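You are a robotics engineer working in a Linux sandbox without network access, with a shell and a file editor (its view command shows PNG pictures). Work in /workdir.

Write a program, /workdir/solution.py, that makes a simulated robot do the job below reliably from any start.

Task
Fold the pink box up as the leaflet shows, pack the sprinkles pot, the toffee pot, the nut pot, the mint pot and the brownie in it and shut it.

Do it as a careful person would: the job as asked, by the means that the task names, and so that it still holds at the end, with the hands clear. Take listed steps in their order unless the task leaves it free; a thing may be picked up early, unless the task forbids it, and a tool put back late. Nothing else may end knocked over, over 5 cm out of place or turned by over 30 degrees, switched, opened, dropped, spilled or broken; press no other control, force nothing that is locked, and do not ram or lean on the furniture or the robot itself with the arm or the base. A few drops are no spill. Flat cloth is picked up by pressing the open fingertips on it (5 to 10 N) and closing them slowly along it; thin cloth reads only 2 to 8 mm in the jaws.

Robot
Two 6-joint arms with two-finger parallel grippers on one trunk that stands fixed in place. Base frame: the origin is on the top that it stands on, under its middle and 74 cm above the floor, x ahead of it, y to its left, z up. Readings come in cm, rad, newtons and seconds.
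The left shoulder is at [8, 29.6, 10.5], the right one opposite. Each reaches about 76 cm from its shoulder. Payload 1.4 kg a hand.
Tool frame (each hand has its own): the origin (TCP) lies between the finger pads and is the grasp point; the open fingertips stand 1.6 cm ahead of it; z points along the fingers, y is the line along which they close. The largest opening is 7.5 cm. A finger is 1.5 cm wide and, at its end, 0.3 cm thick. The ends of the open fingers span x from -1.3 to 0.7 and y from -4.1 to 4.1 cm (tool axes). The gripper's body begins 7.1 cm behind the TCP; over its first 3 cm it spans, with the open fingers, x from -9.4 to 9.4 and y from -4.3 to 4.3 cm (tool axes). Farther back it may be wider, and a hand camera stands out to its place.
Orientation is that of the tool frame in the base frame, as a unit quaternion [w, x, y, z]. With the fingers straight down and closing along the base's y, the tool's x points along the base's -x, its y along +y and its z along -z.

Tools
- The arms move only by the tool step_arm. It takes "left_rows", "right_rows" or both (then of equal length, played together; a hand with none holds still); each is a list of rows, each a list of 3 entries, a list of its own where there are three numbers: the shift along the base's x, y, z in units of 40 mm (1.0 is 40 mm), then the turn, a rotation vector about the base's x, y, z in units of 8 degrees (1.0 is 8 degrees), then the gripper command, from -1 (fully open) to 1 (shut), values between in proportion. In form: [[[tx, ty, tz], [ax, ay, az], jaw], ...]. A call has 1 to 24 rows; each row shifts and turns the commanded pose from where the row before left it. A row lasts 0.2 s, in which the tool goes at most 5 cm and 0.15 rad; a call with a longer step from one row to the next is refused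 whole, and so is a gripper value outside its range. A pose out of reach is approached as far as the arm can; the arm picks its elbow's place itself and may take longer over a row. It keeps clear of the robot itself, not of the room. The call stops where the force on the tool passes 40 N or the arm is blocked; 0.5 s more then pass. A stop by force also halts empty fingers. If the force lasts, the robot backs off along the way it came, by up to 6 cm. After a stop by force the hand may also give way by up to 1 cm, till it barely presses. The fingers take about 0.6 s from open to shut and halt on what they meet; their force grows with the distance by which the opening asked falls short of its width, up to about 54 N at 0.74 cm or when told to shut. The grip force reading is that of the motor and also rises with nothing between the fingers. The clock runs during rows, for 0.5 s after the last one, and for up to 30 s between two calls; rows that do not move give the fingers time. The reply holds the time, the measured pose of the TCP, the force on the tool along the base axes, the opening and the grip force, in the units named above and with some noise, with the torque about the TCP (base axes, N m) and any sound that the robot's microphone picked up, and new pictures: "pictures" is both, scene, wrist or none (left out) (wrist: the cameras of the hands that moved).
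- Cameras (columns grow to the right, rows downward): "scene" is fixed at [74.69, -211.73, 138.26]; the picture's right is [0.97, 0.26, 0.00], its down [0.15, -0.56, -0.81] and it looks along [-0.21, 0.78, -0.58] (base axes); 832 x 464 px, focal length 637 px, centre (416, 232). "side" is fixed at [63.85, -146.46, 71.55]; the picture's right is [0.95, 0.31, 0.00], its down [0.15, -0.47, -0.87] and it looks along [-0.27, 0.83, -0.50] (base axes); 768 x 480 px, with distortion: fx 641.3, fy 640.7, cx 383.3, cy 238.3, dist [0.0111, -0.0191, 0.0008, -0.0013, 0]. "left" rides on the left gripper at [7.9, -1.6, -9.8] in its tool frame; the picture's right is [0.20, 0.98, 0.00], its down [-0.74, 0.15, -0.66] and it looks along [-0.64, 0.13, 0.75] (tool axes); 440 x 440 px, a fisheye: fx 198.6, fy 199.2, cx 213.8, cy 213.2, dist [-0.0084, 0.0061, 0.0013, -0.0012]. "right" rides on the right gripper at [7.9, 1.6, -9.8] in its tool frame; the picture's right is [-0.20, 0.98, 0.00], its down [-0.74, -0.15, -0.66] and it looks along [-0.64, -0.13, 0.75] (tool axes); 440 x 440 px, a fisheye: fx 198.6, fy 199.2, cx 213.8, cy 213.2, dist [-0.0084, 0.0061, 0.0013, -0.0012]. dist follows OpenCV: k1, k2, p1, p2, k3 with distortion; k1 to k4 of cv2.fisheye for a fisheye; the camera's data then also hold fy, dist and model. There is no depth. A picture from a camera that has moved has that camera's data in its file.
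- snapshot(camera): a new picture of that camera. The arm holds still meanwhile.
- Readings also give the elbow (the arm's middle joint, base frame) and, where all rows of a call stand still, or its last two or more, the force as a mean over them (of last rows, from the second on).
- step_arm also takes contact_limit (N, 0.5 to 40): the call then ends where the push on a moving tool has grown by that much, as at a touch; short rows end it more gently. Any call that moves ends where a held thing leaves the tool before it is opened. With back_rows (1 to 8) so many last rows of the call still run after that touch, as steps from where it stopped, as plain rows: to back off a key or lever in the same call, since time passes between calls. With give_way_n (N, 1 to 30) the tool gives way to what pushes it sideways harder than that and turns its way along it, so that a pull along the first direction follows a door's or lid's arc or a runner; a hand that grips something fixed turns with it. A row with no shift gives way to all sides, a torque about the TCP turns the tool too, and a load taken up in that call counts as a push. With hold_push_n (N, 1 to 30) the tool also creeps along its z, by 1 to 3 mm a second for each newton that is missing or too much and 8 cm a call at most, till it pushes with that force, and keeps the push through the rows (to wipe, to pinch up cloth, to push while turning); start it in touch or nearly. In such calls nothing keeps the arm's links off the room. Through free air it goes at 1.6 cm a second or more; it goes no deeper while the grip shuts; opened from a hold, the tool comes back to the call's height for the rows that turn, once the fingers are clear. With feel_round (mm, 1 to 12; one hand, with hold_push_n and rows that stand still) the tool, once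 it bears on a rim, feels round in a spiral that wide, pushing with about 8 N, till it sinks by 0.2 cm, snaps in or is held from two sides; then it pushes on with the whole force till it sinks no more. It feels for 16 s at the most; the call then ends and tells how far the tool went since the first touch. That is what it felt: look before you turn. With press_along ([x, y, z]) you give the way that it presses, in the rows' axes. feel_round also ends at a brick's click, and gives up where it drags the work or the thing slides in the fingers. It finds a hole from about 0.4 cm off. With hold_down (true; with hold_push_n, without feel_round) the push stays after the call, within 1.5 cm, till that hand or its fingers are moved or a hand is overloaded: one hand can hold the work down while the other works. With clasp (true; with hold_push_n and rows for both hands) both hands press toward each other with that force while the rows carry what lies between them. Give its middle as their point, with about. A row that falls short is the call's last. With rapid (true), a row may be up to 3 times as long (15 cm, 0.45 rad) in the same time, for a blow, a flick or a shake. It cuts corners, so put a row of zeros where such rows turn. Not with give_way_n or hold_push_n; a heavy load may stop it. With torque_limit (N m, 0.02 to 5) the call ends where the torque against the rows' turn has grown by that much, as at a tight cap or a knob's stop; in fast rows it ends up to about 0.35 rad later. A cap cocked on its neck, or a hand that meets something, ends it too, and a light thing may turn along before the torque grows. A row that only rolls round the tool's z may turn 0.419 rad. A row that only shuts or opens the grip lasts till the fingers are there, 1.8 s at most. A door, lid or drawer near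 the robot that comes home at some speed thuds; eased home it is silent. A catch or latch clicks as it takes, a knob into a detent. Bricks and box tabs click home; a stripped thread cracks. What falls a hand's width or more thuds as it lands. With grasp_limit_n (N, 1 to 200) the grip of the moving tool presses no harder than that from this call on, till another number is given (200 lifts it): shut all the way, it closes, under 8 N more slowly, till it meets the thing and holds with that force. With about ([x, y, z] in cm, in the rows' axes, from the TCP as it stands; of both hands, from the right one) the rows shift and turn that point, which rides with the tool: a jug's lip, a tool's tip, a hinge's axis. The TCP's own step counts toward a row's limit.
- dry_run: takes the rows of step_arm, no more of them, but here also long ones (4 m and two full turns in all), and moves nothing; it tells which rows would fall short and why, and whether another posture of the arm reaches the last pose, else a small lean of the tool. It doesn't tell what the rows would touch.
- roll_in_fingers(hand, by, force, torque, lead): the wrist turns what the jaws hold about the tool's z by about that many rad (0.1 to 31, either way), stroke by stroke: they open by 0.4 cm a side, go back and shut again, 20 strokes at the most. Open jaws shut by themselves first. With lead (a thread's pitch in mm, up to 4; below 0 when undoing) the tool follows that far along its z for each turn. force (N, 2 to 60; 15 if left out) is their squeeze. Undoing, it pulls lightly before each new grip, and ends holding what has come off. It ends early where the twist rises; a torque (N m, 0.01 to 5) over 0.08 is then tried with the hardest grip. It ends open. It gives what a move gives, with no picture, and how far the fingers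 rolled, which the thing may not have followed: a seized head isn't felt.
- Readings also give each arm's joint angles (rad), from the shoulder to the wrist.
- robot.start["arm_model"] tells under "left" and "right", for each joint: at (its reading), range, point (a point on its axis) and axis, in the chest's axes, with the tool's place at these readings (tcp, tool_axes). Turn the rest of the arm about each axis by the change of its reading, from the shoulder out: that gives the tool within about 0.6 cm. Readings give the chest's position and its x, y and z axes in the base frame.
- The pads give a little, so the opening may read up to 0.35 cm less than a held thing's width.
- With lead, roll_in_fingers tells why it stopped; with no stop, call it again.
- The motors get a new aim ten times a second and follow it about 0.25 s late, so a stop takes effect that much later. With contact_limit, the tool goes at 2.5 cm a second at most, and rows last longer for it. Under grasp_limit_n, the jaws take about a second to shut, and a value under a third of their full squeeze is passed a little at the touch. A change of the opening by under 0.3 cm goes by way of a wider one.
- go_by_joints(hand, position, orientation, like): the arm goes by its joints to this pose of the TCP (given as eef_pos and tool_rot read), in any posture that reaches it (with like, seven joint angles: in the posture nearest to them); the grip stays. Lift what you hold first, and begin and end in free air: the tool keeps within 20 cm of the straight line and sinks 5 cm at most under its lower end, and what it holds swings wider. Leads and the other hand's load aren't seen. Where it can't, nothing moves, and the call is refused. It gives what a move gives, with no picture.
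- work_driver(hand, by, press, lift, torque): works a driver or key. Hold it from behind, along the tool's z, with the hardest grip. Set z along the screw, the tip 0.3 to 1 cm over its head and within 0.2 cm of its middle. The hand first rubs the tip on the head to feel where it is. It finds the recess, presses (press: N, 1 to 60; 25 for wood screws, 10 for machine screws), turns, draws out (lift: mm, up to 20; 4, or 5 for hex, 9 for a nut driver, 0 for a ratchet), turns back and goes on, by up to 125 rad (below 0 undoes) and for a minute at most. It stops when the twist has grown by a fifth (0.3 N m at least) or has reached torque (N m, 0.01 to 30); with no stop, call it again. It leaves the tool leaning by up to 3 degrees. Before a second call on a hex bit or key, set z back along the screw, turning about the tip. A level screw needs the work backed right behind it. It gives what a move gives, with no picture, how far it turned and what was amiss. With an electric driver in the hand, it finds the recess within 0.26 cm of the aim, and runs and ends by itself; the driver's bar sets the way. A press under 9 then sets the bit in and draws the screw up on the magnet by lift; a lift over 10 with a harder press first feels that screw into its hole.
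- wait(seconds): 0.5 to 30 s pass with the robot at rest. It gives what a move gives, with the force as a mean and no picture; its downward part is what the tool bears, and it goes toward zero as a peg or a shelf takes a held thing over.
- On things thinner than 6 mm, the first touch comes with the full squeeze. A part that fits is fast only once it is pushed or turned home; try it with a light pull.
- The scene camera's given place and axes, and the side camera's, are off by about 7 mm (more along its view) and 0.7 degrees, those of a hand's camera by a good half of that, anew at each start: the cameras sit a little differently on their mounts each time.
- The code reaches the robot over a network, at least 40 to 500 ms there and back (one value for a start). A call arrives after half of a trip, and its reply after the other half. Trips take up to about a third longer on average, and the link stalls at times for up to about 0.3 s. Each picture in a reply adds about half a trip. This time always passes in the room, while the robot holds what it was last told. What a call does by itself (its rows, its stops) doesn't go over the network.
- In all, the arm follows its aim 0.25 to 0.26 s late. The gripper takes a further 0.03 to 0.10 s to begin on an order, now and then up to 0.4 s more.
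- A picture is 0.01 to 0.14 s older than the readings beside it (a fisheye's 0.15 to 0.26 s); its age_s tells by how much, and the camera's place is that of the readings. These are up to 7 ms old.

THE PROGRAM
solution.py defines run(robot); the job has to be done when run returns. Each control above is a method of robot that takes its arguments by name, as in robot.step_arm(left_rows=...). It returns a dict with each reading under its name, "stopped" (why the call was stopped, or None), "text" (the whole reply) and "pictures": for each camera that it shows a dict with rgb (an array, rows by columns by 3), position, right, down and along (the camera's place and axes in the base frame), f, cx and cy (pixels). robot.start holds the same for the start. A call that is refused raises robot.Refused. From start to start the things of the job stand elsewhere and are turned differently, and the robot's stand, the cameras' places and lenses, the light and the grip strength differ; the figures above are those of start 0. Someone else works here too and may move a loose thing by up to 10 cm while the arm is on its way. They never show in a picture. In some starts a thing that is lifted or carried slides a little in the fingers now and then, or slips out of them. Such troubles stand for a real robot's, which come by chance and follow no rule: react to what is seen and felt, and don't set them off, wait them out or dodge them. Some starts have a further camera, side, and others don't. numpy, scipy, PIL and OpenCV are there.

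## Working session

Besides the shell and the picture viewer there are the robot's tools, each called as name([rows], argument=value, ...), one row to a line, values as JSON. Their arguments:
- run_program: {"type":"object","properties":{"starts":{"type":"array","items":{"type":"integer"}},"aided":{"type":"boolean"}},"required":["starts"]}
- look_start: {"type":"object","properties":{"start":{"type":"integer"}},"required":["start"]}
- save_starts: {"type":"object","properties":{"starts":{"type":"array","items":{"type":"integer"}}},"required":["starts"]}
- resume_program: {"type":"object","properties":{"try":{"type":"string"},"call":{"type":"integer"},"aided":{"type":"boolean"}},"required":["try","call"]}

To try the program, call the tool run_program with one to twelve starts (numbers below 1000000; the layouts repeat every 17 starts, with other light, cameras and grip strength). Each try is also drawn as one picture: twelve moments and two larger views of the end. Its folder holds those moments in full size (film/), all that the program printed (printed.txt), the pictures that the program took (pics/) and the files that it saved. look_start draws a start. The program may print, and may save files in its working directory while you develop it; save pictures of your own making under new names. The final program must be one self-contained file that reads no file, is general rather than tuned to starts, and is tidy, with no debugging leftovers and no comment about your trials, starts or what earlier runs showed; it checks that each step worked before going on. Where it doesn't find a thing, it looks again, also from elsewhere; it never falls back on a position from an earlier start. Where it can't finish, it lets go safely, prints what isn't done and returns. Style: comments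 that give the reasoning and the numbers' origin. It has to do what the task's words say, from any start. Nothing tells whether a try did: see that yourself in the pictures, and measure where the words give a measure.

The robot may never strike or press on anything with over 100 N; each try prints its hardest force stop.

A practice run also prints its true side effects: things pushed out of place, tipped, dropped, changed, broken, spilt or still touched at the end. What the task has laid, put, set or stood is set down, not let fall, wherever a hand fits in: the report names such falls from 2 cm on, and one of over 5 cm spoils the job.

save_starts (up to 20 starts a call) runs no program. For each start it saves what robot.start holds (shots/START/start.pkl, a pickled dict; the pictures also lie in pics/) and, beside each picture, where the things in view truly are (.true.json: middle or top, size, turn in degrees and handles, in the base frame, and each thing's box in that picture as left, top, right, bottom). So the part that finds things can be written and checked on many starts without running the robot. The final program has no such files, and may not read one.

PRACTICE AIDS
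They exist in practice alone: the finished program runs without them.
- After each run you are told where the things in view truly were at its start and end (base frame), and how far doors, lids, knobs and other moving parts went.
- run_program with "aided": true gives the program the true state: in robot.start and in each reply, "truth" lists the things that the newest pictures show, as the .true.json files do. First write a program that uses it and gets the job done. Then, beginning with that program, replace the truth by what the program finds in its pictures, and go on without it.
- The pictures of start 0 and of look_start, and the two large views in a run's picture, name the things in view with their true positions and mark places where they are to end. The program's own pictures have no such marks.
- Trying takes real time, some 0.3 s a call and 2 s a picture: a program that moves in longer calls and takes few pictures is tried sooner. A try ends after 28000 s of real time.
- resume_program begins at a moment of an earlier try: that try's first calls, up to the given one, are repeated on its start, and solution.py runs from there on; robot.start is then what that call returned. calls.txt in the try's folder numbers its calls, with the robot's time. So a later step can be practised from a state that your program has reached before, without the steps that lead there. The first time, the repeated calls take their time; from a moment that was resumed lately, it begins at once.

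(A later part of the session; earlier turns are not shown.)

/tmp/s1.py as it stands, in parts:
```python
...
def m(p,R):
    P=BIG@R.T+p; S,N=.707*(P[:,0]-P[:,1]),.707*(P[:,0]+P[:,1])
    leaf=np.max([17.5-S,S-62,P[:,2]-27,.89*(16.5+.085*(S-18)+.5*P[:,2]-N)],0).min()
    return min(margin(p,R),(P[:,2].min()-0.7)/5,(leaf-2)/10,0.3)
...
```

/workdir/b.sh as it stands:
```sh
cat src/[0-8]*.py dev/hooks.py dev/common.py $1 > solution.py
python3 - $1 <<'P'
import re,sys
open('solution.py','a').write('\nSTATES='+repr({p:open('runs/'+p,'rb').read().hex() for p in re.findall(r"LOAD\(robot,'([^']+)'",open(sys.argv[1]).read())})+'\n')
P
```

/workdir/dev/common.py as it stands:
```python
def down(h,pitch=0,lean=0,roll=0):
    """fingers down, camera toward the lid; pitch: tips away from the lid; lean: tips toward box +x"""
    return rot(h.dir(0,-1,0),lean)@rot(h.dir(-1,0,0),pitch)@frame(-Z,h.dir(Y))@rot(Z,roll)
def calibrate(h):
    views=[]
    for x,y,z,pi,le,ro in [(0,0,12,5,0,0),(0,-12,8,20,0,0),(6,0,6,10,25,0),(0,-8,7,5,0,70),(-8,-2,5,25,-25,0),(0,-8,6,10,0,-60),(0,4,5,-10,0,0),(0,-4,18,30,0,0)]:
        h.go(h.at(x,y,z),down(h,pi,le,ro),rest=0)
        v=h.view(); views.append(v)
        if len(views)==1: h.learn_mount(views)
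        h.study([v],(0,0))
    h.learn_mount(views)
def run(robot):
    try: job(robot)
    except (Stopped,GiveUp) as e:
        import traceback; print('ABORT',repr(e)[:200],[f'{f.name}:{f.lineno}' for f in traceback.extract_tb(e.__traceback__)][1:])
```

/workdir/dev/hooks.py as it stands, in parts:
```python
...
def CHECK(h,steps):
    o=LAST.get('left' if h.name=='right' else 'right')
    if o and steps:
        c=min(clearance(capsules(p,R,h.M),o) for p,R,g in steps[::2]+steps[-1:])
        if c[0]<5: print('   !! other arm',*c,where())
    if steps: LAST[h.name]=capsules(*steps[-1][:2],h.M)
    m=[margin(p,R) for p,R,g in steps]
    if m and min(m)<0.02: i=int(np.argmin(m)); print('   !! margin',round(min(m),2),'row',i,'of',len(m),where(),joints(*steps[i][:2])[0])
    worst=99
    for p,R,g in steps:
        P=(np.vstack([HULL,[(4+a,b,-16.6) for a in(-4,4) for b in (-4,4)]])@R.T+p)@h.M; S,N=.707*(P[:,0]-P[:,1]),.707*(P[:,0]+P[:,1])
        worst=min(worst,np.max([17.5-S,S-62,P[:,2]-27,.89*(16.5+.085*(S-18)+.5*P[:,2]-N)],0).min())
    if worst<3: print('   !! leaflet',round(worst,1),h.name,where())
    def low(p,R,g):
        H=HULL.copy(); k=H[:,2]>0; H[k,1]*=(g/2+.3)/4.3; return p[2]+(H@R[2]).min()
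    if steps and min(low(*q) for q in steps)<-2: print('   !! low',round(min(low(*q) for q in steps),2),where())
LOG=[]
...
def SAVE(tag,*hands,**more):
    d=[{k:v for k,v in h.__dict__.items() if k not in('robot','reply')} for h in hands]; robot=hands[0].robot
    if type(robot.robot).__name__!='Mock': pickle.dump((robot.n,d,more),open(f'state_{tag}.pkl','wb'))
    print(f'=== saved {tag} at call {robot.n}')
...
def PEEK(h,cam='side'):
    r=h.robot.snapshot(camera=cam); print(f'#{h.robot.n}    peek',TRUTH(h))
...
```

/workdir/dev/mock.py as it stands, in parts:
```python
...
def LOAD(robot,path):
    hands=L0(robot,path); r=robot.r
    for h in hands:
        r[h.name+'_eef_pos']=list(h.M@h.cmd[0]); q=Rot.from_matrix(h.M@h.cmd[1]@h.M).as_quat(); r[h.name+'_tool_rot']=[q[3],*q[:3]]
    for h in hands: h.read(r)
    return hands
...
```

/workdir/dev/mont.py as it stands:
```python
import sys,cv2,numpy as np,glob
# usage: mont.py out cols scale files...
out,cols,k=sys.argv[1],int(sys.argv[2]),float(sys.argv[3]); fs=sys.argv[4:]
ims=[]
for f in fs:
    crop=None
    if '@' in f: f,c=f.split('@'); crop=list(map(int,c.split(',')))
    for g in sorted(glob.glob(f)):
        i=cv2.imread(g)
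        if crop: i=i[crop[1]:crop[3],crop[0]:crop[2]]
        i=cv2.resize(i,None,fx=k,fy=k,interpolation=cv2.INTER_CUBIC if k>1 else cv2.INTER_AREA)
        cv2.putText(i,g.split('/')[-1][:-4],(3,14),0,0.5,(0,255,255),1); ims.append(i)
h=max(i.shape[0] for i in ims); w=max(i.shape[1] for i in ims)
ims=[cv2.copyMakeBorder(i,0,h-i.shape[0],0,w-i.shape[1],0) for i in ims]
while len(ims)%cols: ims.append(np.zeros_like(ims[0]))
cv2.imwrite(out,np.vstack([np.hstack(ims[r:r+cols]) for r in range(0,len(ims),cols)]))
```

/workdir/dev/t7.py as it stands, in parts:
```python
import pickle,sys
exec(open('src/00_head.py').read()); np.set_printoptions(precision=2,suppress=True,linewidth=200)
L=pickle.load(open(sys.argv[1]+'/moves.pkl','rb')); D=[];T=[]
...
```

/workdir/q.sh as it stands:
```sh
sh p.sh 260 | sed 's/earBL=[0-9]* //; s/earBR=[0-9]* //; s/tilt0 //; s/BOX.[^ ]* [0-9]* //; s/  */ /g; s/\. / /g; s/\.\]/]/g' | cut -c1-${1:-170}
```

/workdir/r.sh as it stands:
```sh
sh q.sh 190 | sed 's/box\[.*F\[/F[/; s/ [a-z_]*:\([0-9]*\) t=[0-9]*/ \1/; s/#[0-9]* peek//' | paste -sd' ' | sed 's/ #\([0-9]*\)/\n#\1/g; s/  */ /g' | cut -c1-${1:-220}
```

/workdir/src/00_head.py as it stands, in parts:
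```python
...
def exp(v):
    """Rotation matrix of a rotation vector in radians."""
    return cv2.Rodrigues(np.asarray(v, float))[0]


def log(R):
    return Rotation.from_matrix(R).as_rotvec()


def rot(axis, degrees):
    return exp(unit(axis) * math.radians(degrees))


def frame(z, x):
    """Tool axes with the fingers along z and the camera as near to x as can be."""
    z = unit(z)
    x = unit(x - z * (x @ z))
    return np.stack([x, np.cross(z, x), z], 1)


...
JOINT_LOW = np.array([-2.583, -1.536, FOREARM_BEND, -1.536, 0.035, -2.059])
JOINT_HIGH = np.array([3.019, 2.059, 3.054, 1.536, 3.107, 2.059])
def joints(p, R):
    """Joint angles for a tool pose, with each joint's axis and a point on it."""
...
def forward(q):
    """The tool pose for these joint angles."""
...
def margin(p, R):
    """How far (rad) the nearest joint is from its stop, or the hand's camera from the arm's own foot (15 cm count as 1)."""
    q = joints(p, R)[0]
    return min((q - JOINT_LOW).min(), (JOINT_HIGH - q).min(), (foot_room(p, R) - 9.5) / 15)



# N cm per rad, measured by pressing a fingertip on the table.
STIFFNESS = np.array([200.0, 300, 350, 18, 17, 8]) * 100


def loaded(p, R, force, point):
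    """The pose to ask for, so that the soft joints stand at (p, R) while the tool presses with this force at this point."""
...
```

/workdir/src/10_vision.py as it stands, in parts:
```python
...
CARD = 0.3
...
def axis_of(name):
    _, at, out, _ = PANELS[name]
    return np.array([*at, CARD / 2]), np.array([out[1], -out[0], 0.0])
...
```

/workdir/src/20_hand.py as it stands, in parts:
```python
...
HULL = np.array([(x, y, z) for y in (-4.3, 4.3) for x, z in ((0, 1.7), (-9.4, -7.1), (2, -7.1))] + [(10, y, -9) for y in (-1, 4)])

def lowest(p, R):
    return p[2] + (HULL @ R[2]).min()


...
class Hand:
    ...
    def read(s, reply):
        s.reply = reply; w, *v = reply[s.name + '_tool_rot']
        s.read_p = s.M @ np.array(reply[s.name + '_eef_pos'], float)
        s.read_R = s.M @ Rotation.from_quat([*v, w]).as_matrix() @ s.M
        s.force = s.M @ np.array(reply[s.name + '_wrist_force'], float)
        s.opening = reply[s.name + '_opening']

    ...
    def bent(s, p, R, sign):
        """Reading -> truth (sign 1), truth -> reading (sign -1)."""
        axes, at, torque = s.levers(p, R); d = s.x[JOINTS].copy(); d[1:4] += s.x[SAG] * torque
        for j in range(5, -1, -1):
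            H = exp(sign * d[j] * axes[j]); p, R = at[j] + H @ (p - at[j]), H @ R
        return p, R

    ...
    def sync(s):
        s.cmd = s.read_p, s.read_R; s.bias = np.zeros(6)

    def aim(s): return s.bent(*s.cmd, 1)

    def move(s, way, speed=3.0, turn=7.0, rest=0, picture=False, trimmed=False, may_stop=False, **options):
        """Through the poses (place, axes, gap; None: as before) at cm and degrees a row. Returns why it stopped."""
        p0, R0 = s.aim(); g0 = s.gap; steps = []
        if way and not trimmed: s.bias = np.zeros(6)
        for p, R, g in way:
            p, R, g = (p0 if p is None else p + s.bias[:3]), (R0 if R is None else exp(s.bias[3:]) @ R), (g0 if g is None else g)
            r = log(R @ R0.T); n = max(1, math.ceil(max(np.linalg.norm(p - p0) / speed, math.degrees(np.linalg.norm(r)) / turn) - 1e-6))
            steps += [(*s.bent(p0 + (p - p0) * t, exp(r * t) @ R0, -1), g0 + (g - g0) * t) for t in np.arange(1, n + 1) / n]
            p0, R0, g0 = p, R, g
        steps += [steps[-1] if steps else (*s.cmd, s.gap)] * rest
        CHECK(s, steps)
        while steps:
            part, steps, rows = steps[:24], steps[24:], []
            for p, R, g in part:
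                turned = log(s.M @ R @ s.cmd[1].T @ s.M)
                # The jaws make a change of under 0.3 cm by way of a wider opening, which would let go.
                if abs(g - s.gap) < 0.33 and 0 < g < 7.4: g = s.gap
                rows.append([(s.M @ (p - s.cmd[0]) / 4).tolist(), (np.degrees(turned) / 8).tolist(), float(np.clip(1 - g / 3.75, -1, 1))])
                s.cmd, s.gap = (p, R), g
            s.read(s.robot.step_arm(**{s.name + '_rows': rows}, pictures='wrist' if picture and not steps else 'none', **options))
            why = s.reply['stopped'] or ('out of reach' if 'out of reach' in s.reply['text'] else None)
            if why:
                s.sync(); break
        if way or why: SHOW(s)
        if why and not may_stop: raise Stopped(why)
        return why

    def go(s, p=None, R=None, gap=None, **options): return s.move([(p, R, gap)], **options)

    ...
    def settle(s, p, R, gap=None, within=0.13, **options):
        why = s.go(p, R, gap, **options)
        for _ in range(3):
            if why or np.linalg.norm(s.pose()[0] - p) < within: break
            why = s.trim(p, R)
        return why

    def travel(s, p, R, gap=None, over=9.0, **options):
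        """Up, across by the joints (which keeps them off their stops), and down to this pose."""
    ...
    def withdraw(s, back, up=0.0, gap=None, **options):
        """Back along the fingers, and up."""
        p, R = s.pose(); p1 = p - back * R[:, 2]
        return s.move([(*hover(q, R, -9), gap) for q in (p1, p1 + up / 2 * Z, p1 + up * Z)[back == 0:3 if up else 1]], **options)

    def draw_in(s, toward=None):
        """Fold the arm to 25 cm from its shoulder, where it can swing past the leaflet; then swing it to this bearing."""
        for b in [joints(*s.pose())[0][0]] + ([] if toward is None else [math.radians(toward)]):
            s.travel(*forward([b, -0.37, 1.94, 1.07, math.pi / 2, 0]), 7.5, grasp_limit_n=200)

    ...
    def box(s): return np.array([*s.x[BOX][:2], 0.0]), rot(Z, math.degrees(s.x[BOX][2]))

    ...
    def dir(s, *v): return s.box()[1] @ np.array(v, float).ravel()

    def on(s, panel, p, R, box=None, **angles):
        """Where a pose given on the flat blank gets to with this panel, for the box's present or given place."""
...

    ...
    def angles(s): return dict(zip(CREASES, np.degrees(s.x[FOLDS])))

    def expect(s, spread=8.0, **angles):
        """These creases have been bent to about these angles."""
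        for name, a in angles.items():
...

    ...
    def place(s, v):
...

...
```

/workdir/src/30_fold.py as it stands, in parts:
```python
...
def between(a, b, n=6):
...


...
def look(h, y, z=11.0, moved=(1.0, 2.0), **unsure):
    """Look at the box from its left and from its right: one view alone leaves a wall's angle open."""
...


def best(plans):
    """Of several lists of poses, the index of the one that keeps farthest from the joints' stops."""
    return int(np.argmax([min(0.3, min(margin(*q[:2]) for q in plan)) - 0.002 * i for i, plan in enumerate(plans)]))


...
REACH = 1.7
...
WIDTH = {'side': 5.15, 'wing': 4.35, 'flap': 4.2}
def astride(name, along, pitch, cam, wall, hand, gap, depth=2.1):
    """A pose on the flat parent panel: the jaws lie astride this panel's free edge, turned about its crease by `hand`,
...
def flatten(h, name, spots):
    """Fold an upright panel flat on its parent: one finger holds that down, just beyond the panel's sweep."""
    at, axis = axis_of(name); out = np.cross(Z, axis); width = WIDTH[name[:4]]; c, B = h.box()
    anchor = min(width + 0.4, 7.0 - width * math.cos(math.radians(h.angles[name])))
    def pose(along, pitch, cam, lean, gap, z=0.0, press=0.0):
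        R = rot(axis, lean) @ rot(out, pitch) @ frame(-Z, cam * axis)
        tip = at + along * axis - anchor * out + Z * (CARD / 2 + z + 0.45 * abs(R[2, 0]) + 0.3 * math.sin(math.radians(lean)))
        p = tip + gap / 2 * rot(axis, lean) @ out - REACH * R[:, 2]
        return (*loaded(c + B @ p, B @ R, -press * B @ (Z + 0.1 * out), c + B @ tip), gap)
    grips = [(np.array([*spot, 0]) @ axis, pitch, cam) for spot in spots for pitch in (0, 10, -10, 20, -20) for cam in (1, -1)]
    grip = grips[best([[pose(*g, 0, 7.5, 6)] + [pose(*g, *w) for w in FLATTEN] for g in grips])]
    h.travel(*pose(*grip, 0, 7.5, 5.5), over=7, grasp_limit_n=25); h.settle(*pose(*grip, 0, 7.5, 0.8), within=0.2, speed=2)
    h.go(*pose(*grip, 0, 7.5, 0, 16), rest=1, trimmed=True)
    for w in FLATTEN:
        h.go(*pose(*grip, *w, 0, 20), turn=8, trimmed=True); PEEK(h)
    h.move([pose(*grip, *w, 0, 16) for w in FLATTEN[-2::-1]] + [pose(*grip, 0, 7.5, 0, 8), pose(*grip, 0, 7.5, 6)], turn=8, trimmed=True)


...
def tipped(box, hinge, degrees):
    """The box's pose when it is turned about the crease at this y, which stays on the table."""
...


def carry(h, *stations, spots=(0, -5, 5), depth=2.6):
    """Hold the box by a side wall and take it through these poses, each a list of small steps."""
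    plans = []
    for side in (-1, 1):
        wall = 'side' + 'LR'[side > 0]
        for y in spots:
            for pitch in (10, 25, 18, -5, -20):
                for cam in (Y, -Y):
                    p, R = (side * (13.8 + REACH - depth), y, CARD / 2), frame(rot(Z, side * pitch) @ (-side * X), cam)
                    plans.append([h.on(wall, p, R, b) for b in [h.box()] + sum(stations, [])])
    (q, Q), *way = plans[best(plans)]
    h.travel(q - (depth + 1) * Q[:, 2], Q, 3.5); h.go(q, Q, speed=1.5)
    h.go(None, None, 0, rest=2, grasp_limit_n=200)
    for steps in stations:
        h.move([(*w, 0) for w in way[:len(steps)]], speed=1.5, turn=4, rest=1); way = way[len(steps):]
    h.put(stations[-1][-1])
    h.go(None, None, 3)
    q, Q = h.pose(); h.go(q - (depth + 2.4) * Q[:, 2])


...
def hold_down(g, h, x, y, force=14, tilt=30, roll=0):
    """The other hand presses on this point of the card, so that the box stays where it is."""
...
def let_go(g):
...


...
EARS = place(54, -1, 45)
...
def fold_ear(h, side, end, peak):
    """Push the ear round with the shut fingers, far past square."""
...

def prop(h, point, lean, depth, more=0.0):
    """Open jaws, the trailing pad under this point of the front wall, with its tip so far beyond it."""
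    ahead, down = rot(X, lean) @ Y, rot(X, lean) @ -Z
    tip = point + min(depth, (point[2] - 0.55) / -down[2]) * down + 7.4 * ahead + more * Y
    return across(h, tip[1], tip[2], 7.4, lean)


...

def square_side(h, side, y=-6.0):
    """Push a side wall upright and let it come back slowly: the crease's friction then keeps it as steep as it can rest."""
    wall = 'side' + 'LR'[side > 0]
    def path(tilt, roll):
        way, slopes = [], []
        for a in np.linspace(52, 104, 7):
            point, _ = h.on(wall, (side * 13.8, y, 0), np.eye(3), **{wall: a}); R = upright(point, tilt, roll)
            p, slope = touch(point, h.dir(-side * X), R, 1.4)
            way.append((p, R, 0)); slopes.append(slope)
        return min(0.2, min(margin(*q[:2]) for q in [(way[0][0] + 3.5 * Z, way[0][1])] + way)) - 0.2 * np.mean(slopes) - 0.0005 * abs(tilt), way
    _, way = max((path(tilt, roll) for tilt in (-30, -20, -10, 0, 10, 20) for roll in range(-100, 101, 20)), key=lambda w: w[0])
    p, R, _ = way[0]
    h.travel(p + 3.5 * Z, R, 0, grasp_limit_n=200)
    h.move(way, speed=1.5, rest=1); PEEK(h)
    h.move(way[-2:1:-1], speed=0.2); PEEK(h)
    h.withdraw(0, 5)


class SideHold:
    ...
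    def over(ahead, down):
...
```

```bash
cd /workdir && python3 - <<'E'
import re
p='src/30_fold.py'; t=open(p).read()
a=t.index('def prop('); b=t.index('def square_side(')
t=t[:a]+t[b:]
t=t.replace('''    """Of several lists of poses, the index of the one that keeps farthest from the joints' stops."""
    return int(np.argmax([min(0.3, min(margin(*q[:2]) for q in plan)) - 0.002 * i for i, plan in enumerate(plans)]))''','''    """Of several lists of poses, the index of the one that keeps farthest from the joints' stops, and the hand's body from the table."""
    def room(p, R): return min(0.3, margin(p, R), (p[2] + (BODY @ R[2]).min() - 0.7) / 5)
    return int(np.argmax([min(room(*q[:2]) for q in plan) - 0.002 * i for i, plan in enumerate(plans)]))''')
t+='''

def seat_tabs(h):
    """Press on the fold over each tab, so that it goes fully into its slot."""
    for x in (-3.5, 3.5):
        tip = h.at(x, -8.6, 5.45)
        ways = [rot(h.dir(-Y), pitch) @ frame(-Z, h.dir(0, cam, 0)) for pitch in (0, 10, -10, 20) for cam in (1, -1)]
        R = ways[best([[(tip + 5 * Z - REACH * R[:, 2], R)] for R in ways])]; p = tip - REACH * R[:, 2]
        h.travel(p + 2 * Z, R, 0, over=8); h.settle(p + 0.8 * Z, R)
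        h.go(*loaded(p, R, -22 * Z, tip), speed=0.6, rest=2, trimmed=True); PEEK(h); h.go(p + 3 * Z, R)
    PEEK(h)
'''
open(p,'w').write(t)
p='src/20_hand.py'; t=open(p).read()
t=t.replace('''

def lowest(''','''BODY = HULL[HULL[:, 2] < 0]


def lowest(''',1)
open(p,'w').write(t)
E
cat > src/40_lid.py <<'E'


# ---------------------------------------------------------------- the lid
FAR = place(77, -13, 47)


def tilt_back(box, degrees):
    """Steps that stand the tray up on its back wall by so much, and put it down again."""
    up = [tipped(box, 9.15, -a) for a in np.linspace(0, degrees, 10)]
    return [up[1:], up[-2::-1]]


def fold_edge(h, name):
    """Clamp a wing or the flap while the lid stands off the table, take the lid down and fold it over."""
    at, axis = axis_of(name); out = np.cross(Z, axis); flat = dict(back=0, lid=0)
    first, top = (h.angles['back'] + h.angles['lid'] + 22, 124) if name == 'flap' else (32, 142)
    def pose(grip, a): return h.on('lid', *astride(name, *grip, a, a, CARD), **flat)
    def path(grip):
        crease = at + grip[0] * axis
        lift = h.on('lid', crease, np.eye(3))[0] - h.at(crease)
        q, Q = pose(grip, first); normal = h.dir(rot(axis, first) @ Z)
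        edge = h.on(name, crease + WIDTH[name[:4]] * out - CARD / 2 * Z, Q)[0]
        start = q + lift; start = start + normal * ((edge - start) @ normal - 0.6 + gap / 2) + 0.3 * Q[:, 2]
        return [(start - 4 * Q[:, 2], Q), (start, Q), (q + lift, Q)] + [pose(grip, a) for a in np.linspace(first + 25, top, 8)]
    gap = 4.5; spots = (0, 3, -3) if name == 'flap' else (26 * axis[1], 28 * axis[1])
    ways = [path((along, pitch, cam)) for along in spots for pitch in (0, 15, -15, 25, -25, 33, -33) for cam in (1, -1)]
    before, start, shut, *way = ways[best(ways)]
    h.travel(*before, gap, over=9, grasp_limit_n=200); h.settle(before[0] + before[1][:, 2], before[1], within=0.2)
    h.go(*start, speed=1.5, trimmed=True); PEEK(h)
    h.move([((start[0] + shut[0]) / 2, start[1], 2.2), (*shut, 0)], speed=0.5, rest=2, grasp_limit_n=40, trimmed=True); PEEK(h)
    h.move([(*w, 0) for w in way], turn=6, trimmed=True); PEEK(h)
    h.move([(*w, 0) for w in way[-2:0:-1]], turn=6, trimmed=True)
    h.go(None, None, 3, grasp_limit_n=200, trimmed=True); h.withdraw(6); PEEK(h)
    look(h, 24, 13, **{name: (0.53 * top, 30, 0)}, back=(8, 20), lid=(0,))
E
cat > dev/e2.py <<'E'
def job(robot):
    h,g=LOAD(robot,'057_start3/state_d.pkl')
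    for k in (h,g): k.sync()
    h.expect(1.5,front=90,top=80,inner=100,sideL=89,sideR=89,earFL=90,earFR=90); h.expect(8,earBR=57,earBL=74)
    g.withdraw(4,5,4); g.draw_in()
    look(h,-3,earBL=(74,),earBR=(57,))
    seat_tabs(h)
    carry(h,between(h.box(),EARS)); look(h,0,moved=(1.5,3))
    hold_down(g,h,2,28)
    for side in (-1,1): fold_ear(h,side,1,172)
    let_go(g)
    SAVE('a',h,g)
    carry(h,between(h.box(),place(68,-8,45))+between(place(68,-8,45),FAR),*tilt_back(FAR,88),spots=(0,4,-4),depth=3.3); PEEK(h)
    look(h,20,15,moved=(1.5,3),back=(30,15,45),lid=(0,))
    SAVE('b',h,g)
    for name in ('wingL','wingR','flap'): fold_edge(h,name)
    SAVE('c',h,g)
    for name,spots in (('flap',((0,0),(3,0),(-3,0))),('wingL',((0,23),(0,26))),('wingR',((0,23),(0,26)))):
        flatten(h,name,spots); look(h,24,13,**{name:(92,70)},back=(5,20))
    SAVE('d',h,g)
E
sed -i 's/h.go(\*pose(\*grip, \*w, 0, 20), turn=8, trimmed=True); PEEK(h)/h.go(*pose(*grip, *w, 0, 20), turn=8, trimmed=True)\n    PEEK(h)/' src/30_fold.py
sh b.sh dev/e2.py; python3 dev/mock.py 3
```

```text
   !! other arm 4.2 5 5 fold_ear:810
   !! other arm 3.7 4 5 fold_ear:810
   !! margin 0.0 row 16 of 25 carry:756 [-0.83  1.23  0.24  1.53  1.58 -0.08]
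   !! margin 0.0 row 0 of 28 carry:756 [-0.88  1.24  0.24  1.46  1.56 -0.15]
   !! margin 0.0 row 23 of 28 carry:756 [-0.88  1.2   0.24  1.39  1.54 -0.15]
   !! margin 0.0 row 0 of 1 carry:758 [-0.87  1.26  0.24  1.5   1.57 -0.15]
   !! margin -0.06 row 1 of 2 carry:759 [-0.88  1.16  0.24  1.6   1.57 -0.15]
   !! margin 0.0 row 0 of 22 job:1077 [-0.88  1.14  0.24  1.5   1.57 -0.15]
   !! margin 0.0 row 20 of 21 fold_edge:948 [-1.68  0.41  1.74  1.54  0.56 -0.92]
   !! margin -0.27 row 24 of 27 fold_edge:948 [0.3  0.52 1.52 1.81 2.58 1.05]
   !! margin -0.09 row 25 of 35 fold_edge:948 [-1.55 -0.65  2.43  1.07  0.84  0.22]
   !! margin 0.0 row 2 of 3 fold_edge:949 [-1.83 -1.34  3.05  0.78  0.74  0.79]
   !! margin 0.01 row 0 of 4 fold_edge:950 [-1.85 -1.33  3.04  0.8   0.73  0.77]
   !! low -2.31 flatten:711
   !! low -2.46 flatten:711
   !! low -2.5 flatten:711
   !! low -2.56 flatten:711
   !! low -2.43 flatten:711
   !! low -2.05 flatten:711
mock done
```

```bash
cd /workdir && sed '/^res=\[\]/,$d' dev/s_far.py > /tmp/s1.py && cat >> /tmp/s1.py <<'E'
for s in (72,75,78,81,84):
  b=place(s,-11,48); out=[]
  for w,lift,off in ((30,3,4),(40,3,4),(40,3,2.5),(48,3,3),(122,0,0),(135,0,0)):
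    r=[]
    for al in (-4,0,4):
      for pitch in (0,15,-15,25,-25,33,-33):
        for cam in (1,-1):
            p,R=on('lid',*astride('flap',al,pitch,cam,w,w,CARD),b,{}); p=p-off*R[:,2]+lift*Z
            r.append((round(float(m(p,R)),2),al,pitch,cam))
    out.append(max(r))
  print(s,*out)
ang=dict(sideL=89,sideR=89)
for name,b in (('EARS',EARS),('FAR',place(78,-11,48)),('MID',place(66,-6,45))):
 for top in (0,65,75,88):
  r=[]
  for side in(-1,1):
   for y in(-5.5,-3,0,4):
    for pitch in(-20,-5,10,18,25,32):
      for cam in(1,-1):
        p,R=on('side'+'LR'[side>0],(side*(13.8+REACH-3.3),y,.15),frame(rot(Z,side*pitch)@(-side*X),cam*Y),(np.zeros(3),np.eye(3)),ang)
        v=min([m(t[0]+t[1]@p,t[1]@R) for t in [tipped(b,9.15,-a) for a in (0,top/2,top)]]+[m(b[0]+b[1]@(p-5*R[:,2]),b[1]@R)])
        r.append((round(float(v),2),side,y,pitch,cam))
  print(name,top,*sorted(r,reverse=True)[:3])
E
python3 /tmp/s1.py
```

```text
72 (0.01, 4, -33, -1) (-0.01, 4, -33, -1) (-0.03, 4, 25, 1) (-0.0, 4, 25, 1) (0.25, 4, 25, 1) (0.11, 4, 25, 1)
75 (-0.02, 4, -33, -1) (0.06, 4, 15, 1) (0.14, 4, 15, 1) (0.26, 4, 15, 1) (0.22, 4, 25, 1) (0.05, 4, 25, 1)
78 (0.11, 0, 15, -1) (0.19, 4, 15, 1) (0.18, -4, 0, 1) (0.26, 4, 33, -1) (0.17, 4, 33, 1) (-0.01, 4, 25, 1)
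81 (0.1, 4, -33, -1) (0.22, -4, 0, 1) (0.22, 4, 33, 1) (0.3, 4, 33, 1) (0.14, 4, 33, 1) (-0.09, 4, 25, 1)
84 (0.23, 4, -33, -1) (0.3, 4, -33, -1) (0.3, 4, -33, -1) (0.3, 4, 33, 1) (0.07, 4, 33, 1) (-0.14, 4, 33, 1)
EARS 0 (0.3, 1, 4, 32, 1) (0.3, 1, 4, 25, 1) (0.3, 1, 4, 18, 1)
EARS 65 (0.3, 1, -3, 10, 1) (0.3, 1, -5.5, 10, 1) (0.28, 1, 0, 10, 1)
EARS 75 (0.14, -1, -5.5, 10, 1) (0.14, -1, -5.5, -5, 1) (0.11, 1, -5.5, 10, 1)
EARS 88 (0.05, -1, -3, -5, 1) (0.05, -1, -5.5, -5, 1) (-0.01, 1, -3, -5, 1)
FAR 0 (0.3, 1, 4, 32, 1) (0.3, 1, 4, 25, 1) (0.3, 1, 4, 18, 1)
FAR 65 (0.3, -1, -3, 25, 1) (0.25, -1, -5.5, 32, 1) (0.22, 1, -5.5, 32, 1)
FAR 75 (0.0, 1, -3, 18, 1) (0.0, 1, -5.5, 25, 1) (0.0, 1, -5.5, 18, 1)
FAR 88 (-0.0, 1, -5.5, 10, 1) (-0.01, -1, -5.5, 10, 1) (-0.02, 1, -3, 10, 1)
MID 0 (0.3, 1, 4, 32, 1) (0.3, 1, 4, 25, 1) (0.3, 1, 4, 18, 1)
MID 65 (0.3, 1, -3, 25, 1) (0.3, 1, -3, 18, 1) (0.3, 1, -5.5, 25, 1)
MID 75 (0.3, 1, -5.5, 18, 1) (0.2, 1, -3, 18, 1) (0.17, -1, -5.5, 10, 1)
MID 88 (-0.08, 1, -5.5, 10, 1) (-0.1, -1, 0, -5, 1) (-0.11, -1, -5.5, 10, 1)
```

```bash
cd /workdir && python3 - <<'E'
p='src/00_head.py'; t=open(p).read()
t=t.replace('''


# N cm per rad''','''

def within_reach(p, R):
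    """This pose, or the one next to it that the joints' stops allow."""
    q = joints(p, R)[0]; allowed = np.clip(q, JOINT_LOW + 0.015, JOINT_HIGH - 0.015)
    return (p, R) if (q == allowed).all() else forward(allowed)


def steps_to(a, b, cm, degrees):
    """Even steps from one pose (place, axes, gap) to another, none longer than given."""
    r = log(b[1] @ a[1].T); n = max(1, math.ceil(max(np.linalg.norm(b[0] - a[0]) / cm, math.degrees(np.linalg.norm(r)) / degrees) - 1e-6))
    return [(a[0] + (b[0] - a[0]) * t, exp(r * t) @ a[1], a[2] + (b[2] - a[2]) * t) for t in np.arange(1, n + 1) / n]


# N cm per rad''')
open(p,'w').write(t)
p='src/20_hand.py'; t=open(p).read()
a=t.index("        p0, R0 = s.aim(); g0 = s.gap; steps = []"); b=t.index("        while steps:")
t=t[:a]+'''        last, steps = (*s.aim(), s.gap), [(*s.cmd, s.gap)]; asked = []
        if way and not trimmed: s.bias = np.zeros(6)
        for p, R, g in way:
            pose = last[0] if p is None else p + s.bias[:3], last[1] if R is None else exp(s.bias[3:]) @ R, last[2] if g is None else g
            # The robot refuses a row of over 5 cm or 8.6 degrees, and ends the call at one out of reach.
            for q, Q, gap in steps_to(last, pose, speed, turn):
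                steps += steps_to(steps[-1], (*within_reach(*s.bent(q, Q, -1)), gap), 4.9, 8.5); asked.append((*s.bent(q, Q, -1), gap))
            last = pose
        steps = steps[1:] + steps[-1:] * rest
        CHECK(s, asked)
'''+t[b:]
open(p,'w').write(t)
p='src/40_lid.py'; t=open(p).read()
t=t.replace("FAR = place(77, -13, 47)","FAR = place(78, -11, 48)").replace("(h.angles['back'] + h.angles['lid'] + 22, 124)","(max(40, h.angles['back'] + h.angles['lid'] + 20), 124)")
open(p,'w').write(t)
p='src/30_fold.py'; t=open(p).read()
t=t.replace("    h.travel(q - (depth + 1) * Q[:, 2], Q, 3.5); h.go(q, Q, speed=1.5)","    h.travel(q - (depth + 1) * Q[:, 2], Q, 3.5, grasp_limit_n=200); h.go(q, Q, speed=1.5)")
open(p,'w').write(t)
E
sed -i 's/\*tilt_back(FAR,88),spots=(0,4,-4)/*tilt_back(FAR,67),spots=(-3,-1,-5)/' dev/e2.py; sed -i 's/low(\*q) for q in steps)<-2:/low(*q) for q in steps)<-2.8:/' dev/hooks.py
sh b.sh dev/e2.py; python3 dev/mock.py 3
```

```text
   !! other arm 4.2 5 5 fold_ear:822
   !! other arm 3.7 4 5 fold_ear:822
   !! margin -0.29 row 21 of 24 fold_edge:960 [0.3  0.58 1.43 1.82 2.59 1.03]
   !! margin 0.01 row 21 of 31 fold_edge:960 [-1.28 -0.55  2.33  1.1   0.99  0.3 ]
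mock done
```

resume_program(try="057_start3", call=290, aided=true)

```text
start 3: the program ran to its end; ended at 724 s after 81 calls; force stops 0; side effects: none; picture: runs/058_start3/film.png
truly, at the start (base frame, cm): pink box middle [28.0, -39.6, 0.2], turned 65.0 degrees; sprinkles pot middle [63.9, -45.2, 1.4], turned -133.0 degrees; pink box inside top [27.8, -39.6, 0.3], turned 65.0 degrees; toffee pot middle [25.9, -4.9, 1.4], turned -165.0 degrees; nut pot middle [50.9, -29.2, 1.4], turned 129.0 degrees; mint pot middle [53.1, -51.7, 1.4], turned 152.0 degrees; brownie middle [54.9, -60.0, 1.2], turned -46.0 degrees; pink box left side middle [23.2, -49.8, 0.2], turned to 0.0 degrees (shut 90.0, open 0.0); pink box left back ear middle [12.6, -44.8, 0.2], turned to 0.0 degrees (shut 90.0, open 0.0); black shaft seal middle [28.3, 15.6, 0.7], turned -43.0 degrees; pink box left front ear middle [33.8, -54.8, 0.2], turned to -0.0 degrees (shut 90.0, open 0.0); pink box back wall middle [17.4, -34.6, 0.2], turned to -0.0 degrees (shut 90.0, open 0.0); pink box left lid wing middle [2.6, -39.0, 0.2], turned to 0.0 degrees (shut 90.0, open 0.0); pink box front wall middle [38.6, -44.6, 0.2], turned to -0.0 degrees (shut 90.0, open 0.0); pink box lid middle [7.2, -29.9, 0.2], turned to 0.0 degrees (shut 90.0, open 0.0); pink box wall top middle [41.2, -45.9, 0.2], turned to -0.0 degrees (shut 90.0, open 0.0)
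truly, at the end (base frame, cm): pink box middle [47.9, -65.7, 1.5], turned 45.0 degrees; sprinkles pot middle [63.9, -45.2, 1.4], turned -133.0 degrees; pink box inside top [47.7, -65.6, 1.6], turned 45.0 degrees; toffee pot middle [25.2, -2.5, 1.4], turned 168.0 degrees; nut pot middle [50.9, -29.2, 1.4], turned 129.0 degrees; mint pot middle [56.3, -54.6, 1.4], turned 164.0 degrees; brownie middle [60.0, -67.6, 1.2], turned -45.0 degrees; pink box left lid wing middle [24.3, -56.5, 1.1], turned to 1.0 degrees (shut 90.0, open 0.0); pink box lid flap middle [24.2, -42.0, 1.7], turned to 0.8 degrees (shut 90.0, open 0.0); pink box lid middle [31.8, -49.6, 1.1], turned to -2.4 degrees (shut 90.0, open 0.0); pink box left back ear middle [37.3, -63.2, 2.6], turned to 86.7 degrees (shut 90.0, open 0.0); pink box back wall middle [39.7, -57.5, 0.4], turned to 13.6 degrees (shut 90.0, open 0.0); pink box right lid wing middle [38.8, -42.2, 1.1], turned to 0.2 degrees (shut 90.0, open 0.0); black shaft seal middle [28.3, 15.6, 0.7], turned -43.0 degrees; pink box right back ear middle [45.2, -54.8, 2.7], turned to 79.5 degrees (shut 90.0, open 0.0); pink box left side middle [41.5, -71.5, 4.0], turned to 91.5 degrees (shut 90.0, open 0.0)
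truly, parts that move: pink box left side turns from 90 (shut) to 0 (open) degrees: 0 at the start, 0 to 91.9 on the way, 91.5 at the end; pink box left back ear turns from 90 (shut) to 0 (open) degrees: 0 at the start, 0 to 167.7 on the way, 86.7 at the end; pink box left front ear turns from 90 (shut) to 0 (open) degrees: -0 at the start, -0 to 172 on the way, 89.6 at the end; pink box back wall turns from 90 (shut) to 0 (open) degrees: -0 at the start, -0.8 to 55.8 on the way, 13.6 at the end; pink box left lid wing turns from 90 (shut) to 0 (open) degrees: 0 at the start, 0 to 1.2 on the way, 1 at the end; pink box front wall turns from 90 (shut) to 0 (open) degrees: -0 at the start, -0 to 90.6 on the way, 89.4 at the end; pink box lid turns from 90 (shut) to 0 (open) degrees: 0 at the start, -2.4 to 0.6 on the way, -2.4 at the end; pink box wall top turns from 90 (shut) to 0 (open) degrees: -0 at the start, -0 to 88.6 on the way, 87.7 at the end
27 37/39+119/187 box[ 36.5 -39.1] 42.4 earBR=93~1.1 sideR=96~0.7 | T: BOX[35.7,-39.9,0.2] 42 tilt0 earFL=90 front=89 inner=91 sideL=89 sideR=91 top=88
#354l let_go:790      t=678 box[-1.7  28.24  2.25] err[ 0.09 -0.21 -0.03] r[-0.6 -0.3 -0. ] F[ 1. -1.  3.] o=0.0/0.00 g=39.5  
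#355l let_go:790      t=679 box[-1.61 28.04  8.6 ] err[ 0.18 -0.41 -0.18] r[-1.  -0.5  0. ] F[-1. -0. -2.] o=0.0/0.00 g=38.9  
#356l let_go:790      t=682 box[-12.84  49.4   17.99] err[ 0.19 -0.11  0.06] r[-0.8 -0.3 -0.7] F[ 0. -0.  2.] o=7.5/7.50 g=0.0  
=== saved a at call 356
#357r carry:765       t=686 box[-8.72  0.01  7.39] err[-0.49  1.22 -0.2 ] r[ 3.4 -2.7 -1.3] F[-0.  1.  0.] o=3.48/3.50 g=0.0  
#358r carry:765       t=688 box[-8.92 -2.34  3.56] err[-0.48  0.69 -0.14] r[ 2.1 -2.6 -1.2] F[ 1. -0.  1.] o=3.48/3.50 g=0.0  
#359r carry:766       t=689 box[-8.98 -2.39  3.51] err[-0.55  0.65 -0.2 ] r[ 2.2 -2.5 -1.1] F[-0.  2.  0.] o=0.2/0.00 g=57.3  
#361r carry:768       t=696 box[-16.69 -28.38   3.66] err[-0.46  0.34 -0.05] r[ 1.6 -2.4 -1.6] F[-0.  6. -1.] o=0.2/0.00 g=56.6  
#362r carry:768       t=700 box[-17.96 -17.31  12.08] err[-0.69  0.66 -0.56] r[ 3.3 -0.9  1.7] F[ 0. -0.  2.] o=0.2/0.00 g=56.8  
#363r carry:768       t=705 box[-16.49 -29.97   4.73] err[-0.26 -1.24  1.03] r[-2.6 -3.6 -1.6] F[-1.  3.  4.] o=0.2/0.00 g=57.2  
#364r carry:770       t=706 box[-8.8  -2.62  3.37] err[-0.34  0.4  -0.34] r[ 1.8 -3.1 -1.2] F[-1. -6.  2.] o=3.01/3.00 g=0.0  
#365r carry:771       t=707 box[-9.07 -0.15  8.17] err[-0.33  0.23 -0.44] r[ 1.4 -2.8 -1.1] F[-1. -5.  1.] o=3.02/3.00 g=0.0  
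#366    peek BOX[47.9,-65.7,1.5] 45 tilt8 back=14 earBL=87 earBR=80 earFL=90 front=89 inner=92 sideL=92 sideR=89 top=88
#367r job:1089        t=712 box[-0.26 20.46 14.57] err[-0.26  0.48 -0.43] r[ 2.3  1.  -2.3] F[ 0. -3.  1.] o=7.49/7.50 g=0.0  
#369r job:1089        t=718 box[-0.58 20.67 14.74] err[-0.58  0.69 -0.26] r[-0.4 -2.2 -0.5] F[ 0. -3.  1.] o=7.49/7.50 g=0.0  
#370    fit r 133/157+140/176 126/147+194/245 box[ 49.4 -64.5] 46.1 back=4~0.7 lid=-1~1.0 | T: BOX[47.9,-65.7,1.5] 45 tilt8 back=14 earBL=87 earBR=80 lid=-2 sideL=92
=== saved b at call 370
#371r fold_edge:960   t=724 box[-11.18  28.68  12.82] err[0. 0. 0.] r[0. 0. 0.] F[ 1. -0.  0.] o=4.49/4.50 g=0.0  ['right hand out of reach, approached as far as the arm can: row 14 (row 14: joint 4 at its end (1 is at the shoulder); short by 0.5 cm and 0.052 rad)']
ABORT Stopped('out of reach') ['job:1091', 'fold_edge:960', 'travel:508', 'move:466']
```

```bash
cd /workdir && sh r.sh | head -32; sh r.sh | grep fit; python3 dev/mont.py m.png 2 1 runs/058_start3/film/11_*.png runs/058_start3/pics/*_side.png@200,130,700,440 2>&1 | tail -1; ls runs/058_start3/pics/ | grep side.png
```

```text
runs/058_start3 00:21:18
#291l 1080 F[ 1 -1 -0] o=3.98/4.00 g=0.0 
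#292l 1080 F[ 1 -2 2] o=7.45/7.50 g=0.0 
#293r 1081 F[-1 0 -2] o=7.48/7.50 g=0.1 
#296r 1081 F[-0 0 -0] o=7.48/7.50 g=0.1 
#297 fit r 42/84+188/222 14/15+134/167 box[ 25.5 -27.5] 40.5 earBL=71~0.8 earBR=56~1.7 | T: earFL=90 earFR=90 front=90 inner=107 sideL=88 sideR=88 top=72
#298r 930 F[0 0 0] o=0.0/0.00 g=43.7 
#299r 930 F[ 0 -0 1] o=0.0/0.00 g=42.9 
#300r 930 F[-1 1 -1] o=0.0/0.00 g=44.1 
#301r 930 F[ 1 -0 -0] o=0.0/0.00 g=43.5 
#302r 930 F[ 0 -3 0] o=0.0/0.00 g=43.8 
#303r 931 F[ 0 -1 24] o=0.0/0.00 g=44.0 ['heard: click, click'] earFL=90 earFR=90 front=90 inner=91 sideL=89 sideR=89 top=88
#305r 931 F[ 1 0 -0] o=0.0/0.00 g=43.8 
#306r 930 F[-1 1 1] o=0.0/0.00 g=44.0 
#307r 930 F[-1 0 1] o=0.0/0.00 g=43.9 
#308r 930 F[-1 2 0] o=0.0/0.00 g=44.0 
#309r 930 F[-1 1 -1] o=0.0/0.00 g=43.9 
#310r 930 F[ 1 -1 -1] o=0.0/0.00 g=43.6 
#311r 931 F[-1 1 22] o=0.0/0.00 g=43.8 earFL=90 earFR=90 front=90 inner=91 sideL=89 sideR=89 top=89
#313r 931 F[ 1 0 -2] o=0.0/0.00 g=43.7 earFL=90 earFR=90 front=89 inner=91 sideL=89 sideR=89 top=88
#315r 765 F[ 0 -0 0] o=3.51/3.50 g=0.1 
#316r 765 F[0 2 1] o=3.51/3.50 g=0.1 
#317r 766 F[-1 -0 3] o=0.24/0.00 g=57.0 
#318r 768 F[-2 3 0] o=0.21/0.00 g=57.1 
#319r 770 F[-1 1 -1] o=3.03/3.00 g=0.1 
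#320r 771 F[-1 1 -2] o=3.03/3.00 g=0.1 
#321r 1083 F[-0 1 -0] o=7.47/7.50 g=0.1 
#323r 1083 F[ 2 -2 1] o=7.47/7.50 g=0.0 
#324 fit r 34/37+194/250 46/54+181/260 box[ 36.4 -39.1] 42.3 | T: earFL=90 earFR=90 front=89 inner=91 sideL=89 sideR=92 top=88
#325r 777 F[ 2 -2 3] o=7.47/7.50 g=0.1 
#326r 777 F[ 0 2 -2] o=7.47/7.50 g=0.1 
#327l 777 F[-1 -1 1] o=7.45/7.50 g=0.0 
#297 fit r 42/84+188/222 14/15+134/167 box[ 25.5 -27.5] 40.5 earBL=71~0.8 earBR=56~1.7 | T: earFL=90 earFR=90 front=90 inner=107 sideL=88 sideR=88 top=72
#324 fit r 34/37+194/250 46/54+181/260 box[ 36.4 -39.1] 42.3 | T: earFL=90 earFR=90 front=89 inner=91 sideL=89 sideR=92 top=88
#333 fit l 147/159+153/181 136/152+170/181 101/124+111/120 box[35.7 39.3] 137.7 | T: earFL=90 sideL=89
#344 fit r 42/53+151/235 33/36+166/205 box[ 36.5 -39.1] 42.3 earBL=90~0.7 sideL=93~0.7 | T: earFL=90 front=89 inner=91 sideL=89 sideR=91 top=88
#353 fit r 42/56+158/227 37/39+119/187 box[ 36.5 -39.1] 42.4 earBR=93~1.1 sideR=96~0.7 | T: earFL=90 front=89 inner=91 sideL=89 sideR=91 top=88
#370 fit r 133/157+140/176 126/147+194/245 box[ 49.4 -64.5] 46.1 back=4~0.7 lid=-1~1.0 | T: tilt8 back=14 lid=-2 sideL=92 === saved b at call 370
344_side.png
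358_side.png
367_side.png
369_side.png
395_side.png
405_side.png
424_side.png
```

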